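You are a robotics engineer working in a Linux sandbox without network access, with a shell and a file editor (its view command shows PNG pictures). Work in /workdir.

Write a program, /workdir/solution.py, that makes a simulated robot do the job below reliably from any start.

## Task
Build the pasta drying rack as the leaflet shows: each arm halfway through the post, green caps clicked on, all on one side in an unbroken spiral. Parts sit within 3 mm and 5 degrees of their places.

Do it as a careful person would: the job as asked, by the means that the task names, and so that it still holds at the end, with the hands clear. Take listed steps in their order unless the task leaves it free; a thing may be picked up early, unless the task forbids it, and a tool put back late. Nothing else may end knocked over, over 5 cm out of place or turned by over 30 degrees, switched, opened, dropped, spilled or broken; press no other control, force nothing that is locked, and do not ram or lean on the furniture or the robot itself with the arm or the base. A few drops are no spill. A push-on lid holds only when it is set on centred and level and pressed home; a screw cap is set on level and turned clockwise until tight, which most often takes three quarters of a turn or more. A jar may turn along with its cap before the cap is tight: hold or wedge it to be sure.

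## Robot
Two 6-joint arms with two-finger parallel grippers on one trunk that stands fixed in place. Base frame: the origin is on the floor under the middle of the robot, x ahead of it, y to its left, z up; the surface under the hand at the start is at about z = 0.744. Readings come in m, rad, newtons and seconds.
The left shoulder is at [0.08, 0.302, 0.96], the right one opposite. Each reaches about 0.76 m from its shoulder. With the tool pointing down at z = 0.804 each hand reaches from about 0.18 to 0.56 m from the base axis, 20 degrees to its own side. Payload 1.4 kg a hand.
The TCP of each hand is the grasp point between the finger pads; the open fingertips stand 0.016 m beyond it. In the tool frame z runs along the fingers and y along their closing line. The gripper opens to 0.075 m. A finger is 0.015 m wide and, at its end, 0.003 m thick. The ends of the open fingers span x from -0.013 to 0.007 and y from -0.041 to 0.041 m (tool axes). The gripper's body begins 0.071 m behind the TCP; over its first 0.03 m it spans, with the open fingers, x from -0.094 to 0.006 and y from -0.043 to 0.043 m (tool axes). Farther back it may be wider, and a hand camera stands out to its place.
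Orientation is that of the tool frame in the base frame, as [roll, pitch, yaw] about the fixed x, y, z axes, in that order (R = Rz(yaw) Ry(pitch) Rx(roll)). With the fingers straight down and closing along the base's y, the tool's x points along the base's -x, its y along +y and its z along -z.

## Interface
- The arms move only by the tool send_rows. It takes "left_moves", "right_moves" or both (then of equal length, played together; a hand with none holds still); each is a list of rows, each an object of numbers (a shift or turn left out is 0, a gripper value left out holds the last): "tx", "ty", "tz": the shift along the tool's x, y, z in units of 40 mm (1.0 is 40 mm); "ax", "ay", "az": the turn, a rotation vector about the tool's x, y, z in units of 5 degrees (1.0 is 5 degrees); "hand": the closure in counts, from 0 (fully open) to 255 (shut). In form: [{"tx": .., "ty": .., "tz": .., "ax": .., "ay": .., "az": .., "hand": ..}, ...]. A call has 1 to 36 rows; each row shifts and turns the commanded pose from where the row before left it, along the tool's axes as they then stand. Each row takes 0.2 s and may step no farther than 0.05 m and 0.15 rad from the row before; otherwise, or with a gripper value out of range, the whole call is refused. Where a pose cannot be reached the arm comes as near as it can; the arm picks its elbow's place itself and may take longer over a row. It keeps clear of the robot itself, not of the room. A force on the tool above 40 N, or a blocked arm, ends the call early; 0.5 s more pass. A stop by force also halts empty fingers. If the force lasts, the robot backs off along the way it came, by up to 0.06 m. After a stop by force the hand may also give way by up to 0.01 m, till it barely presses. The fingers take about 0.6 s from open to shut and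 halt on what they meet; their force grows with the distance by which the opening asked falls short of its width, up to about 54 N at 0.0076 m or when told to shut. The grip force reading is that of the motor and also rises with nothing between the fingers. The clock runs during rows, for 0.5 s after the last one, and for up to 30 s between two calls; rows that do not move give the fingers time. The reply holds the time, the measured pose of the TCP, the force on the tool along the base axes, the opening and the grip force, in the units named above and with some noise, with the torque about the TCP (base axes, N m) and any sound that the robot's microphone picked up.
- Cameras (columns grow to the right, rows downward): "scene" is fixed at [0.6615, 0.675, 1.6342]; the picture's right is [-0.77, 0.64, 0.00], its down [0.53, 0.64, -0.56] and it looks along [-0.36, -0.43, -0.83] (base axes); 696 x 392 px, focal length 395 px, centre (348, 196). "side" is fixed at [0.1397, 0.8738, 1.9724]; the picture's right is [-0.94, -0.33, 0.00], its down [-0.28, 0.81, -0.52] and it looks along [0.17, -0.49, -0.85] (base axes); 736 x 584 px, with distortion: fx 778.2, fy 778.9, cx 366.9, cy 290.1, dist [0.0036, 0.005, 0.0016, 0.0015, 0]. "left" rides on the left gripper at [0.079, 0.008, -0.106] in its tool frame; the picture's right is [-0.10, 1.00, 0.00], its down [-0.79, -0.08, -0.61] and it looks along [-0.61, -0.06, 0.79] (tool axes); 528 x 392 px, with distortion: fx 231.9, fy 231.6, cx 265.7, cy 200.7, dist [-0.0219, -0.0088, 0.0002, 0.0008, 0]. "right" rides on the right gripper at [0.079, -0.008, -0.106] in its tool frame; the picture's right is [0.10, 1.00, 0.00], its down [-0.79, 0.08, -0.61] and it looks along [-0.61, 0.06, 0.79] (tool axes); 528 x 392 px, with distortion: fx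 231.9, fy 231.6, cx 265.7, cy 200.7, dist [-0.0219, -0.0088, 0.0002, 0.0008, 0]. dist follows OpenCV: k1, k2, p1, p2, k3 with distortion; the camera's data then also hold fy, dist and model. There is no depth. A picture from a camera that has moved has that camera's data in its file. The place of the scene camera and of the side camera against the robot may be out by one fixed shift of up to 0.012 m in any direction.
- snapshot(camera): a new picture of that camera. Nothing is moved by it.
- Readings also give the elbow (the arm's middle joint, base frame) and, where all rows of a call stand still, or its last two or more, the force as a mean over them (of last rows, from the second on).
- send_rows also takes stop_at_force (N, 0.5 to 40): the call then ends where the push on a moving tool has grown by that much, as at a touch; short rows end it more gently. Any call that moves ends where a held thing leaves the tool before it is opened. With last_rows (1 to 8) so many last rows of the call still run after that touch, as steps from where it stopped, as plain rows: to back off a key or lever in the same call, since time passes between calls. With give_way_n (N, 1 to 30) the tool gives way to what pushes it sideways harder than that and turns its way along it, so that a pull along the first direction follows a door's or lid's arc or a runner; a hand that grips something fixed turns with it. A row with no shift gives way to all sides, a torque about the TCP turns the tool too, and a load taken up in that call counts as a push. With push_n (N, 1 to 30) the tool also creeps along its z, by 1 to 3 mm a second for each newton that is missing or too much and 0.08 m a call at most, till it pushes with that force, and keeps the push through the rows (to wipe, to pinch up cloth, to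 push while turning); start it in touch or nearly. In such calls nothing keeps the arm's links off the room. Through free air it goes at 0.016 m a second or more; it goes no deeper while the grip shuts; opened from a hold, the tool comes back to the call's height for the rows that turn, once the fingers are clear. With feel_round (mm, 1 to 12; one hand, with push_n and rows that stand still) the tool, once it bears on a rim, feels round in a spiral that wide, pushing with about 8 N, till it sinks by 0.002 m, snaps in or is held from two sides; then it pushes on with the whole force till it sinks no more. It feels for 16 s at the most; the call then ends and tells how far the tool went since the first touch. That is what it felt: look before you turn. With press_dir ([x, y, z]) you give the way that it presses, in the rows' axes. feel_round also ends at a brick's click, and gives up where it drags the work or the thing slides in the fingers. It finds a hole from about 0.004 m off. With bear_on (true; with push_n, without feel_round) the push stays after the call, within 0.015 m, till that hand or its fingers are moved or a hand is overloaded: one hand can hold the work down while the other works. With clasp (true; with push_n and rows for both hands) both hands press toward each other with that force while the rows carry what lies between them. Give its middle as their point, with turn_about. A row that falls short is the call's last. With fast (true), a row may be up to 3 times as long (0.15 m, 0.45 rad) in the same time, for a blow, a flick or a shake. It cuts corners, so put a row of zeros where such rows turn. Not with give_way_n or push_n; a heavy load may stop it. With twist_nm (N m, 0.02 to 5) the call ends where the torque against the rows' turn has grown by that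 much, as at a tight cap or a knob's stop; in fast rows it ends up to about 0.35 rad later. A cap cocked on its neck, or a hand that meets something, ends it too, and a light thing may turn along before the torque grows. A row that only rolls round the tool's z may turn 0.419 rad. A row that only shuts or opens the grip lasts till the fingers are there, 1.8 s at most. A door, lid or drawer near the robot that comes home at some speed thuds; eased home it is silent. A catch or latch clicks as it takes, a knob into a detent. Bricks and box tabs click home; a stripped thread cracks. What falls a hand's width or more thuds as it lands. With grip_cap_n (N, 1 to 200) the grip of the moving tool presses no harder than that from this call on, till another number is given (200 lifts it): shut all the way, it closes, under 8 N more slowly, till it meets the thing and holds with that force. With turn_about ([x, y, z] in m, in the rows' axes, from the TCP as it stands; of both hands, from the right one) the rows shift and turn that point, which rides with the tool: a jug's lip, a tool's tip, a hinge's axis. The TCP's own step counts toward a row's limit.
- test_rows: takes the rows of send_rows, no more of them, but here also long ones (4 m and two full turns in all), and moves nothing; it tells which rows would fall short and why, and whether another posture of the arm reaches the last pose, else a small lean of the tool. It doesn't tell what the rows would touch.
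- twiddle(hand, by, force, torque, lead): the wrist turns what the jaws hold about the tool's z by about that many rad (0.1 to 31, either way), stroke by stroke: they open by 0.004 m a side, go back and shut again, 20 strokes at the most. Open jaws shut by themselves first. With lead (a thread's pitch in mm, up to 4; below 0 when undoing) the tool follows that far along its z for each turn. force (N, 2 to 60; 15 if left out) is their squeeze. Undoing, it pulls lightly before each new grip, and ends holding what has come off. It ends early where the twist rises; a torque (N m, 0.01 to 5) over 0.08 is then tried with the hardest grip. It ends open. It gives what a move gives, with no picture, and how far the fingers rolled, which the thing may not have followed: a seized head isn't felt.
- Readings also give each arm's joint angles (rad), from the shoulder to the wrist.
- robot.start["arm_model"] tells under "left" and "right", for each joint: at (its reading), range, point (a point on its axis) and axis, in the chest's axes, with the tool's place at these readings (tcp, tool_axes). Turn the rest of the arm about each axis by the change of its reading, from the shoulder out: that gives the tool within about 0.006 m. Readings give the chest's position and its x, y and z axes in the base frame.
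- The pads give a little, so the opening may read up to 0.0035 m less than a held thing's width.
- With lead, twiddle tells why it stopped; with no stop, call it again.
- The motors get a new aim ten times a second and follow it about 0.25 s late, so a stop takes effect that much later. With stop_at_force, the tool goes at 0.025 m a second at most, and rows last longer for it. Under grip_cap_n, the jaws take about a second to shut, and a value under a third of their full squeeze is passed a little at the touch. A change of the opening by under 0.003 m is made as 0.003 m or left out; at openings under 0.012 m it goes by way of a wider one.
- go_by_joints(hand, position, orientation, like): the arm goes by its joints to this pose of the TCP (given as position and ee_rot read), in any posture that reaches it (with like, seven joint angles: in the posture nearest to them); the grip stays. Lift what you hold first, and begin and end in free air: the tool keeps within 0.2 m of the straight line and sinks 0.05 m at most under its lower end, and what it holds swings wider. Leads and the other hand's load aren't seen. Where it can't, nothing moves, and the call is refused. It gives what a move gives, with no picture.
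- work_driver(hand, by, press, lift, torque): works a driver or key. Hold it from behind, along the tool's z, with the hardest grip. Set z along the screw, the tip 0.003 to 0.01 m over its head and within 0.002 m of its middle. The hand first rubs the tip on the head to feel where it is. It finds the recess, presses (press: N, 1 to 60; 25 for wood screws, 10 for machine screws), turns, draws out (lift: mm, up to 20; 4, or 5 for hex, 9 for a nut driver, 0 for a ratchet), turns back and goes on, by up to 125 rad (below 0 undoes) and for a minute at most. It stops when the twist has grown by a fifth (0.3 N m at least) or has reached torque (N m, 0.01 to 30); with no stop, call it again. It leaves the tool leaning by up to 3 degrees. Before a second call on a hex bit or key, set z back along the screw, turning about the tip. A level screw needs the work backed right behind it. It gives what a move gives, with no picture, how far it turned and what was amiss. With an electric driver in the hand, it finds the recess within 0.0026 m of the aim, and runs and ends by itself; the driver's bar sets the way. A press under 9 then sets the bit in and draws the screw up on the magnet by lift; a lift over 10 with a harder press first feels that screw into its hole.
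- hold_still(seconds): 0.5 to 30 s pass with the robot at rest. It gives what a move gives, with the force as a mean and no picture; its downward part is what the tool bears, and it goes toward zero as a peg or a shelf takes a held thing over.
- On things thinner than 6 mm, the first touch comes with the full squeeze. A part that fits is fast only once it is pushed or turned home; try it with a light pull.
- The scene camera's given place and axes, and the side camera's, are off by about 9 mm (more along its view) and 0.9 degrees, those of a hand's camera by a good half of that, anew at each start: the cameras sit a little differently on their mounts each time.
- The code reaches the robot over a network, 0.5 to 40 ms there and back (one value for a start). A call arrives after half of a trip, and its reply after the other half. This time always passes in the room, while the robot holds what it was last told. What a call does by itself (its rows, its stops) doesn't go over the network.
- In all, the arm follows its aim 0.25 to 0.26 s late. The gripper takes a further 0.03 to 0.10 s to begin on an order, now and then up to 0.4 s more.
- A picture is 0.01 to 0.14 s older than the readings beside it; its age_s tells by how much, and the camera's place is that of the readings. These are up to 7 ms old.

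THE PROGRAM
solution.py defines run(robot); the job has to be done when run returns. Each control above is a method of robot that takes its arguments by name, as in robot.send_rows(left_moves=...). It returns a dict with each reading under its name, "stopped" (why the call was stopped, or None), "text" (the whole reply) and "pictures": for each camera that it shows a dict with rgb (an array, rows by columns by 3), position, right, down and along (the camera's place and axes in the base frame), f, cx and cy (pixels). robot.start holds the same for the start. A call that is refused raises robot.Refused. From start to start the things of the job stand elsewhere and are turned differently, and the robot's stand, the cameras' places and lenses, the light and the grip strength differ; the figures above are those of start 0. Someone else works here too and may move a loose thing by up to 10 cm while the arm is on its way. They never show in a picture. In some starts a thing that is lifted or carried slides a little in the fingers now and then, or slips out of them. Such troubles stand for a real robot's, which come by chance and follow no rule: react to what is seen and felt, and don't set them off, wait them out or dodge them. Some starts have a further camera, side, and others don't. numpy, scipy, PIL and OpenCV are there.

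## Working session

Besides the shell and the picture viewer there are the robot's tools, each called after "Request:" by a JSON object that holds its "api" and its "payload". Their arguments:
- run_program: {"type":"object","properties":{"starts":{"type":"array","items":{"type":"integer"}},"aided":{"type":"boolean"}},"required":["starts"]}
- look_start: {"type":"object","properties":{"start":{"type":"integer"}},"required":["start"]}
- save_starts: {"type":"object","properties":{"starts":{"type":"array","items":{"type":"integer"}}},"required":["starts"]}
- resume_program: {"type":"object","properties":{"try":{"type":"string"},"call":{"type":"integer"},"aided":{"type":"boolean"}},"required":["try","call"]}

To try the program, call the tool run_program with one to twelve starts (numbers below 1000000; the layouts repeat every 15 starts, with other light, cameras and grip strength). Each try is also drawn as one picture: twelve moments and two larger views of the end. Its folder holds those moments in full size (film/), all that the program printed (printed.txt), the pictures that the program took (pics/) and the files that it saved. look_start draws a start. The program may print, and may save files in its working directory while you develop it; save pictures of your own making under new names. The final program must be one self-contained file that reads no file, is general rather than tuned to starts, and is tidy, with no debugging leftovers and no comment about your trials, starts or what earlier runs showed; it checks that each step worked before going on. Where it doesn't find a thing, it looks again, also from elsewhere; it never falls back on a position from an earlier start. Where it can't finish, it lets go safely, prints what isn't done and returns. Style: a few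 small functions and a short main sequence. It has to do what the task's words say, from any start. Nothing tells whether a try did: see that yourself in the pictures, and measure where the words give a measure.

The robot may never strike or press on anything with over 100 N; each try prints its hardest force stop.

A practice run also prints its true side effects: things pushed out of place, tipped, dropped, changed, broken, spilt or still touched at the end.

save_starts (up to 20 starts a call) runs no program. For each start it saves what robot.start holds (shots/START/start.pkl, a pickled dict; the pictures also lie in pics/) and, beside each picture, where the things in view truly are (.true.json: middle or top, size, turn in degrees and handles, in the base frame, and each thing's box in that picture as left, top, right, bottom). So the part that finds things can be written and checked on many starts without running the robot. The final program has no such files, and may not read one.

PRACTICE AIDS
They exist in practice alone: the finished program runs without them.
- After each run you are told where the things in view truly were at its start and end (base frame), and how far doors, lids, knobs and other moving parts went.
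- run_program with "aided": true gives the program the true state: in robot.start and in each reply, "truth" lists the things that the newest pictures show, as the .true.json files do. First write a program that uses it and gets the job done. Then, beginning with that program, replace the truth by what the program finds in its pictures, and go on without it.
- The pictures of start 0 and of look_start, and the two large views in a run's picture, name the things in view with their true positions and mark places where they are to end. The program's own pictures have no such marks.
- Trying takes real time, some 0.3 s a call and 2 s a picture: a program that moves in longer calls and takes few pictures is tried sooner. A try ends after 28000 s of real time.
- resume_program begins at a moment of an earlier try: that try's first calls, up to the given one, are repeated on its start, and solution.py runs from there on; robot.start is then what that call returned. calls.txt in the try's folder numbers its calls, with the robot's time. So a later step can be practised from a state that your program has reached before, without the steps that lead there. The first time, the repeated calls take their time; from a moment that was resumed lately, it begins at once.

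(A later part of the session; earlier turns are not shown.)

```bash
cd /workdir && cat src/d_*.py src/e_*.py src/f_*.py
```

```text
# ---------------------------------------------------------------- the robot's true shape

JOINT_DOUBT = np.array([0.3, 0.8, 0.3, 2.2, 2.2, 2.2])
SAG = np.array([0, 0.9, 0.55, 3.0, 6.7, 0]) * DEG
STICTION = np.array([0.12, 0.3, 0.28, 0.2, 0.2, 0.18]) * DEG
STIFFNESS = np.array([80, 80, 80, 10, 10, 10])
BACKLASH = 0.12 * DEG
TOUCHING = np.zeros(3), np.zeros(3)


def tool_reading(reply, hand):
    return pose(reply[hand + "_position"], Rotation.from_euler("xyz", reply[hand + "_ee_rot"]).as_rotvec())


def torques(poses, point, force):
    """The joint torques from a force (base axes) at a point (tool axes), given the poses of links and tool."""
    links = np.array(poses[:6])
    moments = np.cross(apply(poses[6], point) - links[:, :3, 3], force)
    return np.einsum("ni,nij,nj->n", moments, links[:, :3, :3], JOINT_AXIS)


def sag(q):
    """How far each joint bends under the hand's weight."""
    return SAG * torques(link_poses(pose(), q), [-0.044, 0, -0.09], -Z)


class Limb:
    """One robot arm in the world: its motors' angles, bent by sag, backlash and the estimated errors."""

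    def __init__(self, world, hand, reading, camera_pose):
        self.world, self.hand, self.aim, self.aim_known = world, hand, reading, False
        self.q, self.slack, self.width = joints(FOOT[hand], reading), 0.0, 0.075
        self.wanted, self.lead, self.trim = self.q, np.zeros(6), np.zeros(6)
        self.push, self.refuge, self.shut = TOUCHING, None, False
        self.mount = inv(reading) @ camera_pose
        self.links = [f"{hand} link {i}" for i in range(6)]
        world.put(hand + " foot", None, FOOT[hand], spread((8, 8, 5), (0.4, 1.4, 0.3)))
        for i, parent in enumerate([hand + " foot"] + self.links[:-1]):
            world.put(self.links[i], parent, pose(), spread(0, JOINT_AXIS[i] * JOINT_DOUBT[i]), LINKS[i])
        world.put(hand, self.links[-1], TCP, shape=PALM)
        world.put(hand + " camera", hand, self.mount, spread((4, 4, 8), 0.4), CAMERA)
        for side, shape in FINGERS.items():
            world.put(f"{hand} finger {side}", hand, pose(), shape=shape)
        self.follow(reading)
        world.constrain(hand, None, reading, spread(6, 5), reading)

    def follow(self, reading):
        """Takes in a new reading of the tool's pose; the farther the arm went, the less its fine error holds."""
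        q = joints(FOOT[self.hand], reading)
        self.slack = np.clip(self.slack - 0.5 * (q[0] - self.q[0]), -BACKLASH, BACKLASH)
        for name, at, axis, angle in zip(self.links, JOINT_AT, JOINT_AXIS, q + sag(q) + self.slack * np.eye(6)[0]):
            self.world.read(name, pose(at, axis * angle))
        open_fingers(self.world, self.hand, self.width)
        moved = min(np.abs(q - self.q).max() / (8 * DEG), 1)
        if moved == 1:
            self.world.put(self.hand, self.links[-1], TCP)
        self.world.loosen(self.hand, spread(0.3, 0.08) * np.sqrt(moved))
        self.world.loosen(self.hand, spread(0, 0.06 * Z) * moved**0.25, about=FOOT[self.hand])
        self.q = q

    def offsets(self):
        return np.array([cv2.Rodrigues(self.world.frames[name].local[:3, :3])[0][:, 0] @ axis
                         for name, axis in zip(self.links, JOINT_AXIS)])

    def angles(self, T):
        """The motors' angles that truly bring the tool to this pose."""
        q = joints(self.world[self.hand + " foot"], T @ inv(self.world.frames[self.hand].local) @ TCP)
        return q - self.offsets() - sag(q)

    def poses(self, q):
        """The true poses of links and tool at these angles of the motors."""
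        return link_poses(self.world[self.hand + " foot"], q + self.offsets() + sag(q))

    def strain(self, q, point, force):
        """How far the soft joints must aim beyond q to bear the load and exert a force at a point (tool axes)."""
        poses, to_tool = self.poses(q), inv(self.world[self.hand])
        loads = [(apply(to_tool @ T, shape.centre), shape.weight * Z)
                 for shape, T in self.world.bodies(self.hand).values() if shape.weight]
        return sum(torques(poses, *load) for load in [*loads, (point, poses[-1][:3, :3] @ force)]) / STIFFNESS

    def aims(self, path, push=None):
        """Where the motors must aim to pass these angles in spite of friction, load and drift.

        A push is a point and a force, which then ride with the tool."""
        to_tool, aims = inv(self.world[self.hand]), []
        point, force = push or TOUCHING
        point, force = apply(to_tool, point) if force.any() else self.push[0], to_tool[:3, :3] @ force
        ramp = int(norm(force - self.push[1]) / 3) + 1
        for i in range(max(len(path), ramp)):
            before, self.wanted = self.wanted if i else self.q, path[min(i, len(path) - 1)]
            self.lead = np.clip(self.lead + self.wanted - before, -STICTION, STICTION)
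            pushed = force + (self.push[1] - force) * max(0, 1 - (i + 1) / ramp)
            aims.append(self.wanted + self.lead + self.trim + self.strain(self.wanted, point, pushed))
        self.push = point, force
        return np.clip(aims, JOINT_MIN - 0.02, JOINT_MAX + 0.02)

    def line(self, poses):
        """Joint angles along straight lines from where the tool is through these poses."""
        poses = [self.world[self.hand], *poses]
        path = np.array([self.angles(between(A, B, share))
                         for A, B in zip(poses, poses[1:]) for share in np.linspace(0, 1, 12)])
        if min(map(leeway, path)) < -0.05:
            raise Setback(f"the {self.hand} arm cannot reach that far")
        return path + self.q - path[0]

    def learn_drift(self):
        self.trim = np.clip(self.trim + 0.5 * np.clip(self.wanted - self.q, -0.6 * DEG, 0.6 * DEG), -DEG, DEG)


def open_fingers(world, hand, width):
    for side in FINGERS:
        world.read(f"{hand} finger {side}", pose(side * width / 2 * Y))
# ---------------------------------------------------------------- finding things on the table

CELL = 0.005
GRID = np.dstack(np.meshgrid(np.arange(0, 1, CELL), np.arange(-0.8, 0.85, CELL), indexing="ij"))
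NOWHERE = pose([-50, 0, 0])


def distance_to(mask):
    return cv2.distanceTransform(np.uint8(~mask), cv2.DIST_L2, 5) * CELL


def grown(mask, metres):
    return distance_to(mask) <= metres


def cells(points):
    index = np.rint((points[..., :2] - GRID[0, 0]) / CELL).astype(int)
    return tuple(np.clip(index, 0, np.array(GRID.shape[:2]) - 1).T)


def footprint(bodies, corner=GRID[0, 0], size=GRID.shape[:2]):
    """The cells that these bodies cover, seen from above."""
    mask = np.zeros(size, np.uint8)
    for shape, T in bodies:
        for solid in shape.solids:
            points = (apply(T, solid.corners)[:, :2] - corner)[:, ::-1] / CELL
            cv2.fillConvexPoly(mask, cv2.convexHull(np.int32(np.rint(points * 8))), 1, shift=3)
    return mask > 0


def hull(mask):
    return cv2.fillConvexPoly(np.uint8(mask), cv2.convexHull(cv2.findNonZero(np.uint8(mask))), 1) > 0 if mask.any() else mask


def from_above(world, picture, height):
    """The picture's materials laid onto a level plane over the table, and the cells that it shows."""
    points = np.c_[GRID.reshape(-1, 2), np.full(GRID.size // 2, world["table"][2, 3] + height)]
    camera = world[picture.camera]
    pixels = picture.project(apply(inv(camera), points))
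    seen = picture.holds(pixels) & (unit(camera[:3, 3] - points)[:, 2] > 0.5)
    seen[seen] = ~world.hidden(camera[:3, 3], points[seen])
    seen = seen.reshape(GRID.shape[:2])
    return sample(picture.material, pixels.reshape(GRID.shape)) * seen[..., None], seen


def likely_spots(view, bodies, material, turns):
    """The places where the footprint of these bodies shows in its material, with bare table round it."""
    materials, seen = view
    materials = materials * grown(hull(~grown(materials[..., BLUE] < 0.7, 0.011)), 0.03)[..., None]
    half = int(max(norm(apply(T, shape.points)[:, :2], axis=1).max() for shape, T in bodies) / CELL) + 9
    scores = []
    for turn in turns:
        inner = footprint([(shape, pose(turn=turn * Z) @ T) for shape, T in bodies], -half * CELL, (2 * half + 1,) * 2)
        band = grown(inner, 0.036) & ~grown(inner, 0.016)
        filled, bare = (cv2.filter2D(materials[..., kind] + np.float32(unseen) * ~seen, -1, mask / mask.sum(),
                                     borderType=cv2.BORDER_CONSTANT)
                        for kind, unseen, mask in ((material, 0.3, inner), (BLUE, 0.4, band)))
        scores.append((filled + 0.6 * bare) * (filled > 0.6) * (bare > 0.3))
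    turn, score, spots = np.argmax(scores, axis=0), np.max(scores, axis=0), []
    while score.max() > 0 and len(spots) < 2:
        cell = np.unravel_index(score.argmax(), score.shape)
        spots.append(pose([*GRID[cell], 0], turns[turn[cell]] * Z))
        score[norm(GRID - GRID[cell], axis=2) < 0.04] = 0
    return spots


def find(world, picture, name, stances, turns):
    """Looks all over a picture for a thing that rests on the table in one of these stances."""
    cleared = world.copy()
    cleared.put(name, "table", NOWHERE @ stances[0])
    bodies, parts = [(shape, inv(cleared["table"] @ NOWHERE) @ T) for shape, T in cleared.bodies(name).values()], world.parts(name)
    view = from_above(cleared, picture, np.mean([apply(T, shape.centre)[2] for shape, T in bodies]))
    best, best_share, taken = None, 0.7, footprint(cleared.bodies("table").values())
    for spot, stance in itertools.product(likely_spots(view, bodies, world.frames[parts[0]].shape.material, turns), stances):
        trial = cleared.copy()
        trial.put(name, "table", spot @ stance)
        trial.loosen(name, spread((12, 12, 0), 4 * Z), about=spot)
        shares = fit(trial, picture, parts)
        share = np.mean([shares.get(part, 0) * min(1, 1.25 * in_view(trial, picture, part)) for part in parts])
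        LOG('   find', name, spot[:2, 3], round(share, 2))  # DEV
        if share > best_share and taken[footprint(trial.bodies(name).values())].mean() < 0.25:
            best, best_share = trial, share
    if best:
        settled = world.copy()
        settled.put(name, "table", best.frames[name].local)
        settled.loosen(name, spread((100, 100, 0), 30 * Z * (len(turns) > 1)), about=pose(best[name][:3, 3]))
        as_seen = settled[picture.camera] @ inv(best[picture.camera]) @ best[name]
        settled.constrain(name, picture.camera, as_seen, spread(8, 4), as_seen)
        if max(fit(settled, picture, parts, breadths=(0.5, 0.2)).values(), default=0) > 0.6:
            world.become(settled)
            return True
    return False


def in_view(world, picture, name):
    """The share of a thing's outline that lies in the picture and is not covered by other things."""
    camera, others = world[picture.camera], world.copy()
    others.put(name, None, NOWHERE)
    points = apply(world[name], world.frames[name].shape.outline(apply(inv(world[name]), camera[:3, 3]))[::4, 0])
    return np.mean(picture.holds(picture.project(apply(inv(camera), points))) & ~others.hidden(camera[:3, 3], points))


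class Terrain:
    """Where the table is bare, and how high unknown things may stand where it is not."""

    def __init__(self):
        self.bare = np.zeros(GRID.shape[:2], bool)
        self.inland = self.height = np.zeros(GRID.shape[:2])

    def add(self, world, picture):
        blue = from_above(world, picture, 0)[0][..., BLUE] > 0.5
        self.bare |= grown(~grown(~blue, 0.006), 0.006)
        self.bare |= grown(footprint(world.bodies("table").values()), 0.015)
        _, patches, stats, _ = cv2.connectedComponentsWithStats(np.uint8(self.bare))
        table = hull(patches == 1 + stats[1:, cv2.CC_STAT_AREA].argmax())
        self.inland = distance_to(~table)
        depth = distance_to(self.bare | ~np.maximum.accumulate(table, axis=0))
        self.height = cv2.dilate(np.clip(3 * (depth - 0.011), 0, 0.27), np.ones((7, 7)))
# ---------------------------------------------------------------- keeping clear

LEVERS = np.array([0.55, 0.55, 0.45, 0.3, 0.25, 0.2])
ROOMY = 0.04


def leeway(q):
    """The angle that the tightest joint has left to its limit."""
    return min((q - JOINT_MIN).min(), (JOINT_MAX - q).min())


def span(a, b):
    """Roughly how far hand and load travel between two sets of joint angles."""
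    return norm((a - b) * LEVERS, axis=-1)


class Group:
    """Bodies that are tested for their distance from others together."""

    def __init__(self, bodies):
        self.bodies = [(shape, inv(T), apply(T, shape.centre)) for shape, T in bodies]
        self.points = [apply(T, shape.points) for shape, T in bodies]
        self.centres = np.array([centre for _, _, centre in self.bodies]).reshape(-1, 3)
        self.radii = np.array([shape.radius for shape, _ in bodies])

    def gap(self, other, limit):
        near = norm(self.centres[:, None] - other.centres, axis=2) < self.radii[:, None] + other.radii + limit
        for first, second, pairs in ((self, other, near), (other, self, near.T)):
            for i in np.flatnonzero(pairs.any(1)):
                shape, to_body, _ = first.bodies[i]
                points = apply(to_body, np.vstack(list(itertools.compress(second.points, pairs[i]))))
                limit = min(solid.distance(points, limit) for solid in shape.solids)
        return limit


class Space:
    """The room that one arm has, with what it holds, among everything else."""

    def __init__(self, limb, terrain, width=None, without=(), world=None, reserved=()):
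        world = (world or limb.world).copy()
        open_fingers(world, limb.hand, limb.width if width is None else width)
        bodies = {name: body for name, body in world.bodies().items() if name not in without}
        riders = [name for name in bodies if world.rides_on(name, limb.hand)]
        own, scene = world.bodies(limb.hand + " foot"), list(world.bodies("table")) + world.parts()
        self.limb, self.ground = limb, terrain.height + world["table"][2, 3]
        self.riders = [(bodies[name][0], inv(world[limb.hand]) @ bodies[name][1]) for name in riders]
        self.things = Group([body for name, body in bodies.items() if name in scene and name not in own])
        self.robot = Group([body for name, body in bodies.items() if name not in scene and name not in own] + list(reserved))

    def swept(self, *poses):
        """The bodies of hand and forearm at these tool poses."""
        chains = [self.limb.poses(self.limb.angles(T)) for T in poses]
        return [body for *links, tool in chains
                for body in [(shape, tool @ T) for shape, T in self.riders] + list(zip(LINKS, links))[2:4]]

    def clearance(self, q):
        """The least distance between the arm at these joint angles and anything else."""
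        if leeway(q) < 0:
            return leeway(q) - ROOMY
        *links, tool = self.limb.poses(q)
        hand, links = [(shape, tool @ T) for shape, T in self.riders], list(zip(LINKS, links))
        arm = Group(hand + links[2:4])
        points = np.vstack(arm.points)
        gap = arm.gap(self.things, (points[:, 2] - self.ground[cells(points)]).min(initial=ROOMY))
        gap = arm.gap(self.robot, gap + 0.015) - 0.015
        return Group(hand).gap(Group(links[:2]), gap + 0.015) - 0.015

    def merit(self, *poses):
        """How well the arm can take these tool poses; above 0 if it can without touching anything."""
        angles = [self.limb.angles(T) for T in poses]
        slack = 0.15 * min(map(leeway, angles))
        return slack - ROOMY if slack < 0 else min(slack, *map(self.clearance, angles))

    def route(self, goal):
        """Joint angles to pass on a clear way to the goal, found by growing trees from both ends."""
        ends = np.array([self.limb.q, goal])
        least = np.array([self.clearance(q) for q in ends]) - 0.002
        if least[1] < -0.002:
            raise NoWay(f"the {self.limb.hand} arm has no room where it is to go")

        def reach(a, b):
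            share, last = 0.0, a
            while True:
                q = a + (b - a) * share
                gap = self.clearance(q)
                if gap < min(0.02, *(least + 0.1 * span(q, ends))):
                    return last
                if share == 1:
                    return b
                share, last = min(1, share + max(0.8 * gap, 0.006) / max(span(a, b), 1e-6)), q

        trees, random = [[[ends[0]]], [[ends[1]]]], np.random.default_rng(0)
        for turn in range(400):
            target = ends[1] if turn == 0 else np.clip(random.normal(ends[turn % 2], 0.5), JOINT_MIN, JOINT_MAX)
            for tree in trees[::-1 if turn % 2 else 1]:
                branch = min(tree, key=lambda path: span(path[-1], target))
                target = reach(branch[-1], target)
                tree.append(branch + [target])
            if trees[0][-1][-1] is trees[1][-1][-1]:
                return shortened(trees[0][-1] + trees[1][-1][::-1], reach)
        raise Setback(f"the {self.limb.hand} arm finds no clear way")


def shortened(path, reach):
    """Cuts the corners of a path wherever the way is clear."""
    for _ in range(2):
        rest = [a + (b - a) * share for a, b in zip(path, path[1:]) for share in (0.33, 0.67, 1) if span(a, b) > 0]
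        path = path[:1]
        while rest:
            far = next(i for i in reversed(range(len(rest))) if i == 0 or reach(path[-1], rest[i]) is rest[i])
            path, rest = path + [rest[far]], rest[far + 1:]
        path.reverse()
    return path
```

```bash
cd /workdir && cat src/g_*.py src/h_*.py src/i_*.py
```

```text
# ---------------------------------------------------------------- moving and looking

ARMS, CAPS = [f"arm {k}" for k in range(6)], [f"cap {k}" for k in range(6)]
LYING = pose(turn=np.pi / 2 * Y)
PLAY_ON_REST = spread((0.3, 0.5, 2.5), (0.3, 0.1, 0.1))
EMPTY = 0.006


def rows_between(A, B):
    """The fewest rows that lead from one tool pose to another."""
    count = int((norm(offset(A, B).reshape(2, 3), axis=1) / [0.049, 0.148]).max()) + 1
    stations = [between(A, B, share) for share in np.linspace(0, 1, count + 1)]
    steps = [offset(A, B) / np.repeat([0.04, 5 * DEG], 3) for A, B in zip(stations, stations[1:])]
    return [dict(zip(("tx", "ty", "tz", "ax", "ay", "az"), step.tolist())) for step in steps]


def paced(hand, path, speed):
    """Joint angles, one set for each row, along a finely divided path; it starts and ends gently."""
    tools = [link_poses(FOOT[hand], q)[-1] for q in path]
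    steps = np.array([norm(offset(A, B).reshape(2, 3), axis=1) for A, B in zip(tools, tools[1:])])
    done = np.r_[0, np.cumsum((steps / [0.2 * speed, 0.62 * speed]).max(1) + 1e-6)]
    index = np.arange(1, int(done[-1] + min(done[-1], 2)) + 2)
    share = np.cumsum(np.minimum(np.minimum(index, index[::-1]), 3))
    return np.array([np.interp(done[-1] * share / share[-1], done, angles) for angles in np.transpose(path)]).T


class Rig:
    """The robot, together with what it knows of itself and of the things on the table."""

    def __init__(self, robot):
        self.robot, self.reply, self.world, self.terrain = robot, robot.start, World(), Terrain()
        self.casts, self.limbs, self.threaded, self.spot, self.clicked = {}, {}, {}, None, False
        for camera, data in robot.start["pictures"].items():
            self.casts[camera], given = colour_cast(data), Picture(camera, data).given_pose
            if camera in HANDS:
                self.limbs[camera] = Limb(self.world, camera, tool_reading(robot.start, camera), given)
            else:
                self.world.put(camera + " camera", None, given, spread(10, 0.7))
        self.world.put("trunk", None, pose(), shape=TRUNK)
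        self.world.put("table", None, pose(0.742 * Z), spread(8 * Z, 0))
        for name, shape in {"base": BASE, "post": POST, "post rest": POST_REST, "arm rest": ARM_REST,
                            **dict.fromkeys(CAPS, CAP)}.items():
            self.world.put(name, "table", NOWHERE, shape=shape)
        for i, name in enumerate(ARMS):
            place = pose(np.array([0, 45 * (2.5 - i), 20]) * MM) @ LYING
            self.world.put(name, "arm rest", place, PLAY_ON_REST, ARM)
            self.world.seat(name, "arm rest", place, PLAY_ON_REST)

    def held(self, hand):
        return next(iter(self.world.on(hand)), None)

    def take_in(self, reply):
        self.reply = reply
        self.clicked |= "snap" in reply["text"] or "click" in reply["text"]
        for hand, limb in self.limbs.items():
            limb.width = reply[hand + "_grip_width"]
            limb.follow(tool_reading(reply, hand))

    def reset_aim(self, hand):
        """Rows count from the motors' last aim; where that is in doubt, it is set to where the arm is."""
        limb = self.limbs[hand]
        limb.aim, limb.aim_known, limb.push = tool_reading(self.reply, hand), True, TOUCHING
        with contextlib.suppress(self.robot.Refused):
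            self.take_in(self.robot.go_by_joints(hand=hand, position=list(self.reply[hand + "_position"]),
                                                 orientation=list(self.reply[hand + "_ee_rot"])))

    def send(self, rows):
        """Plays the rows of one hand or both."""
        self.take_in(self.robot.send_rows(**{hand + "_moves": rows[hand] for hand in rows}))
        for hand in rows:
            self.limbs[hand].aim_known &= not self.reply["stopped"] and "out of reach" not in self.reply["text"]
        for hand, limb in self.limbs.items():
            if self.held(hand) and limb.width < EMPTY:
                raise Setback(f"{self.held(hand)} slipped out of the {hand} hand")
        if self.reply["stopped"]:
            raise Setback("an arm was stopped on its way")

    def drive(self, aims):
        """Sends the motors of one arm or both through these sets of angles."""
        rows = {}
        for hand, angles in aims.items():
            tools = [self.limbs[hand].aim] + [link_poses(FOOT[hand], q)[-1] for q in angles]
            rows[hand], self.limbs[hand].aim = sum(map(rows_between, tools, tools[1:]), []), tools[-1]
        count = max(map(len, rows.values()))
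        for first in range(0, count, 36):
            self.send({hand: (rows[hand] + [{}] * count)[first:min(first + 36, count)] for hand in rows})

    def follow(self, paths, pushes):
        """Drives along paths of joint angles; a hand with a push bears on something."""
        for hand in paths:
            if not self.limbs[hand].aim_known:
                self.reset_aim(hand)
        self.drive({hand: self.limbs[hand].aims(path, pushes.get(hand)) for hand, path in paths.items()})
        for hand in paths:
            limb = self.limbs[hand]
            if span(limb.q, limb.wanted) > (0.07 if pushes.get(hand) else 0.025):
                limb.aim_known = False
                raise Setback(f"the {hand} arm did not get where it was sent")
            if not pushes.get(hand):
                limb.learn_drift()

    def space(self, hand, **options):
        return Space(self.limbs[hand], self.terrain, **options)

    def travel(self, hand, T):
        """Brings the tool to a pose by a way that keeps clear of everything."""
        limb = self.limbs[hand]
        route, limb.refuge = self.space(hand).route(limb.angles(T)), None
        limb.aim_known &= span(limb.q, limb.wanted) < 0.01
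        if span(route[0], route[-1]) > 0.008:
            rows = [paced(hand, np.linspace(a, b, 20), 0.21) for a, b in zip(route, route[1:])]
            self.follow({hand: np.vstack(rows)}, {})
        limb.refuge = T

    def glide(self, hand, *poses, speed=0.08, push=None):
        """Moves the tool through these poses on straight lines."""
        self.follow({hand: paced(hand, self.limbs[hand].line(poses), speed)}, {hand: push})

    def settle(self, hand, T, place, tolerance):
        """Nudges the tool toward T until it is off, at the given place and along its axes, by less than tolerance."""
        for attempt in range(10):
            miss = offset(place, self.world[hand] @ inv(T) @ place)[:3] / MM
            LOG('   settle', hand, miss)  # DEV
            if norm(miss / tolerance) < 1 + attempt / 8:
                break
            self.glide(hand, T)

    def grip(self, hand, width):
        """Opens or shuts the fingers; gives the opening that they come to."""
        closure = {"hand": float(np.clip(255 * (1 - width / 0.075), 0, 255))}
        self.limbs[hand].shut = width == 0
        self.send({hand: [closure, closure]})
        return self.limbs[hand].width

    def picture(self, camera):
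        picture = Picture(camera, self.robot.snapshot(camera=camera)["pictures"][camera], self.casts[camera])
        if camera in HANDS:
            self.limbs[camera].follow(picture.given_pose @ inv(self.limbs[camera].mount))
        return picture

    def check(self, camera, names, moved=1.0):
        """Fits all parts to a new picture. The named ones, which may have moved by so many mm, must show."""
        world, picture, sought = self.world, self.picture(camera), self.world.parts()
        for amount in (moved, moved + 4, moved + 12):
            world.unsettle(names, amount)
            shares = fit(world, picture, sought)
            names = [name for name in names if shares.get(name, 0) < 0.5]
            if not names:
                return
            sought = sorted({part for name in names for part in world.parts(world.carriers(name)[-1])})
        raise Setback(" and ".join(names) + " did not show where expected")

    def look_from(self, hand, name, points, distances=(0.18, 0.23, 0.3), pitches=(0, 20, 40, 58, 74), earlier=(), reserved=()):
        """Takes a hand's camera where it sees these points of a rod, across the rod and the earlier views."""
        points, axis = apply(self.world[name], points), self.world[name][:3, 2]
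        limb, space, target = self.limbs[hand], self.space(hand, reserved=reserved), points.mean(0)
        others = self.world.copy()
        others.put(hand + " foot", None, NOWHERE)
        for part in others.parts(name):
            others.frames[part].shape = None
        views = []
        for distance, yaw, pitch, aside in itertools.product(distances, range(-140, 141, 20), pitches, (-25, 0, 25)):
            gaze = tool_pose(target, yaw * DEG, pitch * DEG) @ pose(-distance * Z)
            T = gaze @ pose(turn=aside * DEG * X) @ pose(turn=16 * DEG * Y) @ pose(-limb.mount[:3, 3])
            q = limb.angles(T)
            if leeway(q) > 0.08:
                rays = np.array([gaze[:3, 3], *earlier]) - target
                knowledge = sum((np.eye(3) - np.outer(unit(ray), unit(ray))) / (ray @ ray) for ray in rays)
                doubt = np.sqrt(np.trace(inv(knowledge + 1e3 * np.outer(axis, axis) + 8 * np.eye(3))))
                views.append((doubt + 0.05 * span(q, limb.q) + 0.0004 * abs(aside) + 0.05 * (gaze[:3, 2] @ axis) ** 2, T))
        for _, T in sorted(views, key=lambda view: view[0]):
            others.put(hand, None, T)
            camera = others[hand + " camera"]
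            x, y, z = apply(inv(camera), points).T
            framed = (np.abs(x) < 0.95 * z) & (np.abs(y) < 0.72 * z)
            if framed.all() and not others.hidden(camera[:3, 3], points).any() and space.merit(T) > 0.012:
                self.travel(hand, T)
                break
        else: LOG('  best', 'NO VIEW ' + name, (0, 0))  # DEV
        return self.world[hand + " camera"][:3, 3]
# ---------------------------------------------------------------- the survey

def end_for_end(stances):
    return [pose(turn=turn * Z) @ stance for stance in stances for turn in (0, np.pi)]


def lying_post(height, rolls):
    return end_for_end([pose(height * MM * Z) @ LYING @ pose((TENON_LENGTH - POST_TOP) / 2 * MM * Z, roll * DEG * Z)
                        for roll in rolls])


HALF_TURN = np.arange(0, 180, 4) * DEG
AS_LAID_OUT = {"arm rest": (end_for_end([pose()]), HALF_TURN),
               "base": ([pose(BASE_THICK * MM * Z)], HALF_TURN[:23]),
               "post": (lying_post(33, (0, 90)), HALF_TURN),
               **dict.fromkeys(CAPS, ([pose(CAP_HALF * MM * Z)], [0]))}
SIDE = {LEFT: 1, RIGHT: -1}
LOOKOUTS = [(0, 0.27, 1.08, 72), (-25, 0.4, 1.1, 60), (10, 0.42, 1.08, 62), (-40, 0.3, 1.04, 80),
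            (30, 0.28, 1.04, 80), (-10, 0.48, 1.02, 66)]


def lookout(hand, outward, reach, height, pitch):
    """A tool pose high over the table, turned outward from straight ahead."""
    yaw = SIDE[hand] * outward * DEG
    return tool_pose(FOOT[hand][:3, 3] * [1, 1, 0] + [reach * np.cos(yaw), reach * np.sin(yaw), height], yaw, pitch * DEG)


def park(rig, *hands):
    for hand in hands:
        rig.travel(hand, lookout(hand, 20, 0.23, 1.06, 76))


def missing(world, names):
    return [name for name in names if world[name][0, 3] < -1]


def study(rig, picture, wanted):
    """Sets a picture's camera by the things already known, then looks in it for the missing ones."""
    world = rig.world
    shares = fit(world, picture, world.parts())
    camera_set = max(shares.values(), default=0) >= 0.5
    for name in wanted:
        parts, steep = world.parts(name), unit(world[picture.camera][:3, 3] - world[name][:3, 3])[2] > 0.6
        if camera_set and steep and np.mean([shares.get(part, 1) for part in parts]) < 0.4 and in_view(world, picture, parts[0]) > 0.7:
            LOG('   forget', name)  # DEV
            world.put(name, "table", NOWHERE)
    for name in missing(world, wanted):
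        if name not in CAPS or name == missing(world, CAPS)[0]:
            camera_set |= find(world, picture, name, *wanted[name])
    if camera_set:
        rig.terrain.add(world, picture)


def survey(rig, wanted, least_views=0):
    """Looks from more and more places until the wanted things are found."""
    park(rig, *HANDS)
    for camera in sorted(rig.casts, key=lambda camera: (camera in HANDS, camera)):
        study(rig, rig.picture(camera), wanted)
    for count, (place, hand) in enumerate(itertools.product(LOOKOUTS, HANDS)):
        if count >= least_views and not missing(rig.world, wanted):
            return
        if rig.space(hand).merit(lookout(hand, *place)) > 0.01:
            rig.travel(hand, lookout(hand, *place))
            study(rig, rig.picture(hand), wanted)
    if missing(rig.world, wanted):
        raise Setback("not found: " + ", ".join(missing(rig.world, wanted)))
# ---------------------------------------------------------------- taking and letting go

OPENING, POST_OPENING = 0.044, 0.068
OTHER = {LEFT: RIGHT, RIGHT: LEFT}


def backed(T, distance=0.05):
    return T @ pose(-distance * Z)


def raised(T, height=0.05):
    return pose(height * Z) @ T


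def best_of(options, merit, what, enough=0.02):
    """The option with the most merit beyond its cost; options come as (cost, option)."""
    best, best_value = None, -np.inf
    for cost, option in sorted(options, key=lambda pair: pair[0]):
        if enough - cost <= best_value:
            break
        value = min(merit(option), enough)
        if value > 0.003 and value - cost > best_value:
            best, best_value = option, value - cost
            note = round(value / MM), round(cost / MM)  # DEV
    if best is None:
        raise NoWay("no way to " + what)
    LOG('  best', what, note)  # DEV
    return best


def rod_grasp(along, pitch, roll, pinch=PINCH / 2):
    """A tool pose, in a rod's frame, that pinches it so far along it, leaning toward its far end."""
    return pose(along * MM * Z, roll * DEG * Z) @ pose(turn=pitch * DEG * Y) @ pose(-pinch)


def from_the_top(T):
    """The roll, in degrees, with which a grasp comes down on a rod that has this pose."""
    return heading(-T[2, :2]) / DEG


def holding(world, hand, name, grasp):
    """The world as it would be with this thing in the hand."""
    world = world.copy()
    world.put(name, hand, inv(grasp))
    return world


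def tool_for(world, hand, name, wanted):
    """The tool pose that gives the thing in the hand the wanted pose."""
    return wanted @ inv(world[name]) @ world[hand]


def later_space(rig, hand, world, width=OPENING):
    """The room for the open hand, leaving aside its load and the other arm, which will make way."""
    return rig.space(hand, world=world, width=width, without=[*world.parts(hand), *world.bodies(OTHER[hand] + " foot")])


def picking_merit(space, T):
    return space.merit(raised(T, 0.008), backed(T), raised(T))


def take_hold(rig, hand, name, grasp):
    """Shuts the fingers on a thing, looking on the way whether it is still in its place."""
    world = rig.world
    rig.grip(hand, POST_OPENING if name == "post" else OPENING)
    for moved in (2, 1):
        rig.travel(hand, backed(world[name] @ grasp))
        rig.check(hand, [name], moved)
        if norm(offset(world[hand], backed(world[name] @ grasp))[:3]) < 0.012:
            break
    rig.glide(hand, backed(world[name] @ grasp, 0.025), speed=0.05)
    rig.check(hand, [name], 0.5)
    rig.glide(hand, world[name] @ grasp, speed=0.05)
    rig.settle(hand, world[name] @ grasp, world[name] @ grasp, (2, 1, 1.5))
    if not EMPTY < rig.grip(hand, 0) < (2 * (POST_RADIUS if name == "post" else CAP_RADIUS) + 2) * MM:
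        raise Setback(f"the {hand} fingers did not get hold of {name}")


def centre_in_fingers(world, hand, name):
    """Takes in that the pads hold a round thing squarely and midway between them."""
    world.attach(name, hand)
    world.loosen(name, spread((0.7, 2, 0.7), (2, 1, 2)), about=world[hand] @ pose(PINCH))
    held = inv(world[hand]) @ world[name]
    axis = held[:3, 2]
    pinched = held[:3, 3] + axis * ((PINCH - held[:3, 3]) @ axis)
    squared = pose(pinched * [1, 0, 1], np.cross(axis, unit(axis * [1, 0, 1]))) @ pose(-pinched)
    world.constrain(name, hand, world[hand] @ squared @ held, spread((99, 0.3, 99), (0.3, 99, 99)),
                    world[hand] @ pose(pinched, np.arctan2(axis[0], axis[2]) * Y))


def pick(rig, hand, name, grasp):
    """Takes a thing off the table or its rest."""
    take_hold(rig, hand, name, grasp)
    rig.world.frames[name].seat = None
    centre_in_fingers(rig.world, hand, name)
    withdraw(rig, hand, raised(rig.world[hand]))


def withdraw(rig, hand, T):
    rig.limbs[hand].refuge = T
    rig.glide(hand, T)


def let_go(rig, hand):
    """Eases any push, opens the fingers and draws them back."""
    world, limb, name = rig.world, rig.limbs[hand], rig.held(hand)
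    if limb.push[1].any() or not limb.aim_known:
        rig.glide(hand, world[hand], push=TOUCHING)
    if name:
        seat = world.frames[name].seat
        world.attach(name, seat[0] if seat else "table")
        world.unsettle([name], 1.5)
    rig.grip(hand, POST_OPENING if limb.width > 0.03 else OPENING)
    withdraw(rig, hand, backed(world[hand]))


def feel_in(rig, hand, camera, target, entry, tip, depth, force):
    """Dabs the held thing at an opening until it goes in; there its frame tip meets the target's frame entry."""
    world, name = rig.world, rig.held(hand)
    for attempt in range(12):
        aside = 0.7 * np.sqrt(max(attempt - 2, 0)) * np.array([np.cos(2.4 * attempt), np.sin(2.4 * attempt), 0])

        def tool(deep, twist=0):
            place = pose((aside + deep * Z) * MM, twist * DEG * Z)
            return tool_for(world, hand, name, world[target] @ entry @ place @ inv(tip))

        rig.glide(hand, tool(-5))
        rig.check(camera, [name, target], 1.5 if attempt else 0.5)
        rig.settle(hand, tool(-3), world[target] @ entry, (0.8, 0.8, 2))
        before = offset(world[target] @ entry, world[name] @ tip)  # DEV
        rig.glide(hand, tool(3), push=TOUCHING)
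        touch = offset(world[target] @ entry, world[name] @ tip)  # DEV
        push = (world[name] @ tip)[:3, 3], force * (world[target] @ entry)[:3, 2]
        rig.glide(hand, tool(3, 3), tool((3 + depth) / 2, -3), tool(depth), push=push)
        blind = offset(world[target] @ entry, world[name] @ tip)  # DEV
        rig.check(camera, [name, target], 3)
        reached = offset(world[target] @ entry, world[name] @ tip)
        LOG('   dab', before[:3] / MM, touch[:3] / MM, blind[:3] / MM, reached / spread(1, 1))  # DEV
        if reached[2] > 3.5 * MM and norm(reached[:2]) < 6 * MM:
            return
    raise Setback(f"{name} and {target} did not go together")


def lying(world, name, height):
    """The stance of a rod that is laid level with its middle at a height in mm, and the same side up as now."""
    stance = LYING @ pose(turn=-from_the_top(world[name]) * DEG * Z)
    return pose(height * MM * Z) @ stance @ pose(-world.frames[name].shape.centre)


def put_down(rig, hand, stance, near, next_grasp=None):
    """Sets the held thing down on a bare part of the table, near a point; caps go out of the rack's way."""
    world, limb, name = rig.world, rig.limbs[hand], rig.held(hand)
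    space = rig.space(hand, width=max(OPENING, limb.width + 0.03), without=[name])
    busy = grown(footprint(world.bodies("table").values()) | ~rig.terrain.bare, 0.025) | (racks_ground(rig) & (name in CAPS))
    spots = GRID[::4, ::4][~busy[::4, ::4]]
    grasps = [inv(world[name]) @ world[hand]] + [next_grasp] * (next_grasp is not None)

    def merit(place):
        return min(picking_merit(space, place @ grasp) for grasp in grasps)

    options = []
    for spot, turn in itertools.product(spots[np.argsort(norm(spots - near, axis=1))[:300]], range(0, 360, 15)):
        place = world["table"] @ pose([*spot, 0], turn * DEG * Z) @ stance
        if not busy[cells(apply(place, world.frames[name].shape.points))].any():
            options.append((0.03 * norm(spot - near) + 0.002 * np.abs(limb.angles(place @ grasps[0])[4:]).sum(), place))
    place = best_of(options, merit, "put down " + name, 0.007)
    rig.travel(hand, tool_for(world, hand, name, raised(place)))
    rig.check(hand, [name], 3)
    rig.glide(hand, tool_for(world, hand, name, raised(place, 0.008)))
    rig.glide(hand, tool_for(world, hand, name, raised(place, -0.003)), speed=0.02, push=TOUCHING)
    rests = inv(world["table"]) @ place
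    rests[:2, 3] = world[name][:2, 3]
    world.put(name, "table", rests)
    let_go(rig, hand)
    rig.check(hand, [name], 4)
```

```bash
cd /workdir && cat src/j_*.py src/k_*.py
```

```text
# ---------------------------------------------------------------- the post

POST_PINCH = np.array([-0.004, 0, -0.001])
TENON_TIP = pose(-TENON_LENGTH * MM * Z, np.pi * X)
PLAY_IN_SOCKET = spread((0.4, 0.4, 0.5), (0.8, 0.8, 2))
POST_PLACE = np.array([0.4, 0.38])
RACK_RADIUS = np.sqrt(2) * BASE_HALF * MM
HANDY_SPOT, HANDY_HEADING = np.array([0.48, 0.01]), 77 * DEG


def hole(k):
    """The pose that arm k is to have in the post's frame."""
    return pose(HOLE_HEIGHTS[k] * MM * Z, HOLE_TURNS[k] * Z) @ LYING


def hole_heading(post, k):
    return heading((post @ hole(k))[:3, 2])


def over_socket(quarter, gap=-TENON_LENGTH):
    return pose((TENON_LENGTH + gap) * MM * Z, quarter * np.pi / 2 * Z)


def seating_poses(world, quarter):
    over, home = (tool_for(world, LEFT, "post", world["base"] @ over_socket(quarter, gap)) for gap in (25, -TENON_LENGTH))
    return over, home, backed(home)


def take_post(rig):
    """Takes the post with a grasp that can seat it; if there is none, lays it down where there will be one."""
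    world, space = rig.world, rig.space(LEFT, width=POST_OPENING)

    def merit(grasp):
        later = holding(world, LEFT, "post", grasp)
        room = later_space(rig, LEFT, later, POST_OPENING)
        return min(picking_merit(space, world["post"] @ grasp),
                   max(room.merit(*seating_poses(later, quarter)) for quarter in range(4)))

    top = from_the_top(world["post"])
    grasps = [((abs(along - 140) + abs(pitch - 95)) * 1e-4, rod_grasp(along, pitch, top, POST_PINCH))
              for along in (100, 115, 130, 145, 160) for pitch in range(45, 121, 5)]
    world.loosen("post", spread(0, 3 * Z))
    with contextlib.suppress(NoWay):
        return pick(rig, LEFT, "post", best_of(grasps, lambda grasp: merit(grasp) - 0.004, "take the post", 0.01))
    pick(rig, LEFT, "post", best_of(grasps, lambda grasp: picking_merit(space, world["post"] @ grasp), "move the post", 0.014))
    put_down(rig, LEFT, lying(world, "post", POST_RADIUS), POST_PLACE, rod_grasp(140, 105, top, POST_PINCH))


def seat_post(rig):
    world, room = rig.world, later_space(rig, LEFT, rig.world, POST_OPENING)
    quarters = [(0.005 * abs(wrap(hole_heading(world["base"] @ over_socket(quarter), 1) - HANDY_HEADING, np.pi)), quarter)
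                for quarter in range(4)]
    quarter = best_of(quarters, lambda quarter: room.merit(*seating_poses(world, quarter)), "seat the post", 0.03)
    over, *way = seating_poses(world, quarter)
    rig.travel(LEFT, over)
    rig.check(LEFT, ["post"], 4)
    eyes, way = [], rig.space(LEFT).swept(*way)
    for gap in (10, 6):
        eyes = [rig.look_from(RIGHT, "post", [TENON_TIP[:3, 3]], pitches=(22, 35, 50), earlier=eyes, reserved=way)]
        rig.check(RIGHT, ["base", "post"], 0.3)
        rig.glide(LEFT, tool_for(world, LEFT, "post", world["base"] @ over_socket(quarter, gap)))
    feel_in(rig, LEFT, RIGHT, "base", over_socket(quarter, 0) @ TENON_TIP, TENON_TIP, depth=3, force=2.5)
    for force in (0, 10, 0):
        rig.glide(LEFT, seating_poses(world, quarter)[1], speed=0.04, push=(apply(world[LEFT], POST_PINCH), -force * Z))
    quarter += 2 * (abs(wrap(hole_heading(world["post"], 1) - HANDY_HEADING)) > np.pi / 2)
    world.put("post", "base", over_socket(quarter), PLAY_IN_SOCKET)
    world.seat("post", "base", over_socket(quarter), PLAY_IN_SOCKET)
    let_go(rig, LEFT)
    world.loosen("post", spread(4 * Z, 0))
    fit(world, rig.picture(RIGHT), ["base", "post"])
    LOG('post miss', offset(over_socket(quarter), world.frames["post"].local) / spread(1, 1))  # DEV


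def mount_post(rig):
    for _ in range(4):
        if "post" in rig.world.on("table"):
            take_post(rig)
    if rig.held(LEFT) == "post":
        seat_post(rig)
    if "post" not in rig.world.on("base"):
        raise Setback("the post is not in the base")
    park(rig, RIGHT)


def work_spot(rig):
    """The nearest place between the arms where the rack has room to turn."""
    world = rig.world
    others = [body for name, body in world.bodies("table").items() if name not in CAPS + ["post"] + world.parts("base")]
    room = distance_to(footprint(others) | (rig.terrain.height > 0.03)) - RACK_RADIUS
    cost = np.maximum(norm(GRID - HANDY_SPOT, axis=2), 0.04) + 0.3 * norm(GRID - world["base"][:2, 3], axis=2)
    cost += 8 * np.maximum(0.012 - room, 0) + 8 * np.maximum(0.115 - rig.terrain.inland, 0)
    LOG('spot', GRID.reshape(-1, 2)[cost.argmin()] / MM, round(room.flat[cost.argmin()] / MM), round(rig.terrain.inland.flat[cost.argmin()] / MM))  # DEV
    return GRID.reshape(-1, 2)[cost.argmin()]


def racks_ground(rig):
    """The cells that the base slides over, and those that the finished rack screens from the left arm."""
    way = hull(footprint([(BASE, pose([*share * (rig.spot - rig.world["base"][:2, 3]), 0]) @ rig.world["base"])
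                          for share in (0, 1)]))
    rays, rack = GRID - FOOT[LEFT][:2, 3], rig.spot - FOOT[LEFT][:2, 3]
    nearest = unit(rays) * np.clip(unit(rays) @ rack, 0, norm(rays, axis=2))[..., None]
    return grown(way, 0.025) | (norm(nearest - rack, axis=2) < 0.19)


def hold_post(rig, *shifts):
    """Grips the standing post low down, in a way that allows for these shifts."""
    world, space = rig.world, rig.space(LEFT, width=POST_OPENING)
    free = rig.space(LEFT, width=POST_OPENING, without=world.parts("base"))

    def merit(grasp):
        T = world["post"] @ grasp
        later = [free.merit(pose(shift) @ T, pose(shift) @ backed(T)) for shift in shifts]
        return min([space.merit(T, backed(T, 0.025), backed(T)), *later])

    facing = heading(apply(inv(world["post"]), FOOT[LEFT][:3, 3])) / DEG + 180
    grasps = [(along * 1e-4 + abs(aside) * 4e-5, rod_grasp(along, 90 + pitch, facing + aside, POST_PINCH))
              for along, pitch in ((45, 35), (60, 28), (80, 20), (100, 12)) for aside in range(-60, 61, 15)]
    take_hold(rig, LEFT, "post", best_of(grasps, merit, "hold the post", 0.014))


def slide_rack(rig):
    """Slides the rack by its post to where both hands can work on it."""
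    world = rig.world
    if norm(rig.spot - world["base"][:2, 3]) < 0.012:
        return
    hold_post(rig, np.r_[rig.spot - world["base"][:2, 3], 0])
    for _ in range(4):
        way, pinch = np.r_[rig.spot - world["base"][:2, 3], 0], apply(world[LEFT], POST_PINCH)
        LOG('slide', way / MM)  # DEV
        if norm(way) < 0.008:
            break
        rig.glide(LEFT, pose(way) @ world[LEFT], speed=0.06, push=(pinch, 8 * unit(way)))
        rig.glide(LEFT, world[LEFT], push=TOUCHING)
        move_rack(world, apply(world[LEFT], POST_PINCH) - pinch, 0)
        rig.check(LEFT, ["post", "base"], 5)
    let_go(rig, LEFT)
    rig.check(LEFT, ["post", "base"], 2)


def move_rack(world, shift, turn):
    """Takes in that the rack has slid and turned on the table."""
    frame = world.frames["base"]
    frame.local, world.known = pose(shift * (X + Y)) @ frame.local @ pose(turn=turn * Z), {}
    return world
# ---------------------------------------------------------------- holding arms, turning the rack

HEAD, TAIL = -1, 1
CAP_SEAT = ARM_END - CAP_HALF
TURNING_FORCE = 4.0


def end_grasps(world, arm, end):
    """Grasps of one end of an arm, with their costs."""
    flip = pose(turn=np.pi * X * (end == TAIL))
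    along = CAP_SEAT if end == HEAD or world.on(arm) else ARM_TIP - 12
    top = from_the_top(world[arm] @ flip)
    return [((abs(roll) + 2 * abs(pitch - 55)) * 3e-5, flip @ rod_grasp(-along, pitch, top + roll))
            for pitch in range(25, 101, 15) for roll in range(-105, 106, 15)]


def holding_merit(space, T):
    return space.merit(T, backed(T))


def hold_end(rig, hand, arm, end, grasp=None):
    world, space = rig.world, rig.space(hand, width=OPENING)
    if grasp is None:
        grasp = best_of(end_grasps(world, arm, end), lambda grasp: holding_merit(space, world[arm] @ grasp),
                        "hold " + arm, 0.011)
    name = world.on(arm)[0] if end == TAIL and world.on(arm) else arm
    take_hold(rig, hand, name, inv(world[name]) @ world[arm] @ grasp)


def off_centre(world, arm):
    """How far an arm has gone beyond the middle of its hole."""
    return offset(world["post"] @ world.frames[arm].seat[1], world[arm])[2]


def centre_and_let_go(rig, hand, arm, moved):
    """Slides the arm that a hand has hold of to the middle of its hole, while the other hand watches."""
    world, watcher = rig.world, OTHER[hand]
    rig.look_from(watcher, arm, [-0.07 * Z, 0.135 * Z], distances=(0.25, 0.3), pitches=(20, 35, 50),
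                  reserved=rig.space(hand).swept(backed(world[hand])))
    rig.check(watcher, [arm, "post"], moved)
    world.attach(arm, hand)
    for attempt in range(6):
        LOG('  centre', round(off_centre(world, arm) / MM, 1))  # DEV
        if abs(off_centre(world, arm)) < (0.7 + 0.1 * attempt) * MM:
            break
        rig.settle(hand, pose(-off_centre(world, arm) * world[arm][:3, 2]) @ world[hand], world[arm], (4, 4, 0.5))
        rig.check(watcher, [arm, "post"])
    let_go(rig, hand)
    rig.check(watcher, [arm, "post"])
    LOG('  centre end', round(off_centre(world, arm) / MM, 1))  # DEV


def plan_stroke(rig, turn):
    """The most of a turn that can be done at once: its angle, the arm, the left hand's end and both grasps."""
    world, count = rig.world, int(abs(turn) / (10 * DEG)) + 1
    stages = [move_rack(world.copy(), 0, turn * i / count) for i in range(count + 1)]
    spaces = {hand: [later_space(rig, hand, stage) for stage in stages] for hand in HANDS}

    def share(hand, arm, grasp):
        merits = (holding_merit(space, stage[arm] @ grasp) for space, stage in zip(spaces[hand], stages))
        return (len(list(itertools.takewhile(lambda merit: merit > 0.01, merits))) - 1) / count

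    def start(arm, end):
        return np.sign(turn) * wrap(heading(end * world[arm][:3, 2]) - np.pi / 2)

    strokes, ideal = [], -min(abs(turn) / 2, 40 * DEG)
    for arm, end in sorted(itertools.product(world.on("post"), (HEAD, TAIL)), key=lambda lever: abs(start(*lever) - ideal))[:3]:
        most = min(1, (75 * DEG - start(arm, end)) / abs(turn))
        with contextlib.suppress(NoWay):
            grasps = {hand: best_of(end_grasps(world, arm, end * SIDE[hand]), functools.partial(share, hand, arm),
                                    "turn the rack", most) for hand in HANDS}
            strokes.append((turn * min(most, *(share(hand, arm, grasps[hand]) for hand in HANDS)), arm, end, grasps))
            if strokes[-1][0] == turn:
                break
    if not strokes:
        raise NoWay("no way to turn the rack")
    return max(strokes, key=lambda stroke: abs(stroke[0]))


def swing(rig, turn, force):
    """Both hands, on the ends of an arm, go round the post and push along their way; gives how far they got."""
    world, paths, pushes = rig.world, {}, {}
    before = np.array([apply(world[hand], PINCH / 2) for hand in HANDS])
    post, rows = world["post"][:3, 3], int(abs(turn) / (3.5 * DEG)) + 2
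    for hand, pinch in zip(HANDS, before):
        path = rig.limbs[hand].line([pose(post, turn * (i + 1) / rows * Z) @ pose(-post) @ world[hand] for i in range(rows)])
        paths[hand] = [piece[-1] for piece in np.split(path, rows)]
        pushes[hand] = pinch, force * np.cross(Z, unit((pinch - post) * (X + Y)))
    rig.follow(paths, pushes)
    after = np.array([apply(world[hand], PINCH / 2) for hand in HANDS])
    turned = wrap(heading(after[0] - after[1]) - heading(before[0] - before[1]))
    move_rack(world, np.mean(after - before, axis=0), turned)
    LOG('  swing', round(turn / DEG, 1), round(turned / DEG, 1), np.mean(after - before, axis=0) / MM)  # DEV
    return turned


def turn_rack(rig, k, direction):
    """Turns the rack, with a hand on each end of an arm, until hole k points this way."""
    world = rig.world
    for tolerance in (4, 10, 10, 12, 12):
        turn = wrap(direction - hole_heading(world["post"], k))
        LOG('turn', round(turn / DEG))  # DEV
        if abs(turn) < tolerance * DEG:
            return
        stroke, arm, end, grasps = plan_stroke(rig, turn)
        park(rig, RIGHT)
        for hand in HANDS:
            hold_end(rig, hand, arm, end * SIDE[hand], grasps[hand])
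        slack = 3 * DEG * np.sign(stroke)
        left = stroke + slack
        for force in TURNING_FORCE * np.array([1, 1.3, 1.6]):
            if left / slack > 1:
                left -= swing(rig, left, force * np.sign(stroke))
        swing(rig, -slack, 0)
        let_go(rig, LEFT)
        centre_and_let_go(rig, RIGHT, arm, moved=5)
        park(rig, LEFT)
    raise Setback("the rack did not turn")


def facing(rig, k, window, directions, plan):
    """Makes a plan for work at hole k; the rack is turned first if the hole points badly or there is none."""
    if not window[0] < hole_heading(rig.world["post"], k) / DEG < window[1]:
        turn_rack(rig, k, directions[0] * DEG)
    for direction in directions[1:]:
        with contextlib.suppress(NoWay):
            return plan()
        turn_rack(rig, k, direction * DEG)
    return plan()


# ---------------------------------------------------------------- threading arms

TIP = pose(ARM_TIP * MM * Z)
THROUGH = ARM_TIP + POST_RADIUS
PLAY_IN_HOLE = spread((0.4, 0.4, 100), (1, 1, 1000))
ROLLS = sorted(range(-105, 106, 15), key=abs)


def in_hole(k, depth, roll):
    return hole(k) @ pose((depth - THROUGH) * MM * Z, roll * DEG * Z)


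def upright_roll(world, arm):
    """The roll in its hole with which the hand that holds an arm is right above it."""
    return -heading((inv(world[arm]) @ world[RIGHT])[:3, 2]) / DEG


def threading_poses(world, arm, k, roll):
    poses = [tool_for(world, RIGHT, arm, world["post"] @ in_hole(k, depth, roll)) for depth in (-25, 70, THROUGH)]
    return poses + [backed(poses[-1])]


def plan_arm(rig, k):
    """The loose arm, and the grasp, that suit hole k best."""
    world, space = rig.world, rig.space(RIGHT, width=OPENING, without=rig.world.bodies("left foot"))
    room = later_space(rig, RIGHT, world)

    @functools.cache
    def threading_merit(along, pitch):
        later = holding(world, RIGHT, loose[0], rod_grasp(along, pitch, 0))
        return max(room.merit(*threading_poses(later, loose[0], k, roll)) for roll in ROLLS)

    def grasp(arm, along, pitch):
        return rod_grasp(along, pitch, from_the_top(world[arm]))

    def merit(option):
        return min(2 * picking_merit(space, world[option[0]] @ grasp(*option)), threading_merit(*option[1:]))

    loose = sorted(set(ARMS) - set(rig.threaded.values()), key=lambda arm: norm(world[arm][:2, 3] - rig.spot))
    options = [(abs(pitch - 65) * 1e-4 + (along + CAP_SEAT) * 2e-4 + 0.001 * i, (arm, along, pitch))
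               for i, arm in enumerate(loose) for along in (-CAP_SEAT, -62) for pitch in range(40, 101, 5)]
    option = best_of(options, merit, "take an arm", 0.016)
    return option[0], grasp(*option)


def thread_arm(rig, k):
    world, arm, room = rig.world, rig.held(RIGHT), later_space(rig, RIGHT, rig.world)
    roll = best_of([(abs(roll) * 5e-5, upright_roll(world, arm) + roll) for roll in ROLLS],
                   lambda roll: room.merit(*threading_poses(world, arm, k, roll)), "thread " + arm, 0.03)

    def tool(depth):
        return tool_for(world, RIGHT, arm, world["post"] @ in_hole(k, depth, roll))

    park(rig, LEFT)
    rig.travel(RIGHT, tool(-25))
    rig.check(RIGHT, [arm], 3)
    eyes, way = [], rig.space(RIGHT).swept(*threading_poses(world, arm, k, roll))
    for depth in (-12, -8):
        eyes = [rig.look_from(LEFT, arm, [TIP[:3, 3], 0.8 * TIP[:3, 3]], earlier=eyes, reserved=way)]
        rig.check(LEFT, ["post", arm], 0.2)
        rig.glide(RIGHT, tool(depth))
    feel_in(rig, RIGHT, LEFT, "post", in_hole(k, 0.5, roll) @ TIP, TIP, depth=11, force=0.5)
    for depth in (25, 50, 85, 120, THROUGH):
        rig.glide(RIGHT, tool(depth), speed=0.05, push=TOUCHING)
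        rig.check(LEFT, ["post", arm], 2)
        miss = offset(world["post"] @ in_hole(k, depth, roll), world[arm])
        LOG('  thread', depth, miss / spread(1, 1))  # DEV
        if norm(miss[:3]) > 0.012:
            raise Setback(arm + " is stuck on its way through the post")
    world.seat(arm, "post", in_hole(k, THROUGH, roll), PLAY_IN_HOLE)
    rig.threaded[k] = arm
    let_go(rig, RIGHT)
    rig.check(LEFT, ["post", arm])


def mount_arm(rig, k):
    if k not in rig.threaded:
        if not rig.held(RIGHT):
            window = (30, 115) if rig.threaded else (-180, 180)
            pick(rig, RIGHT, *facing(rig, k, window, (47 + 30 * (k % 3), 70), lambda: plan_arm(rig, k)))
        gather_caps(rig)
        thread_arm(rig, k)
    park(rig, LEFT)
```

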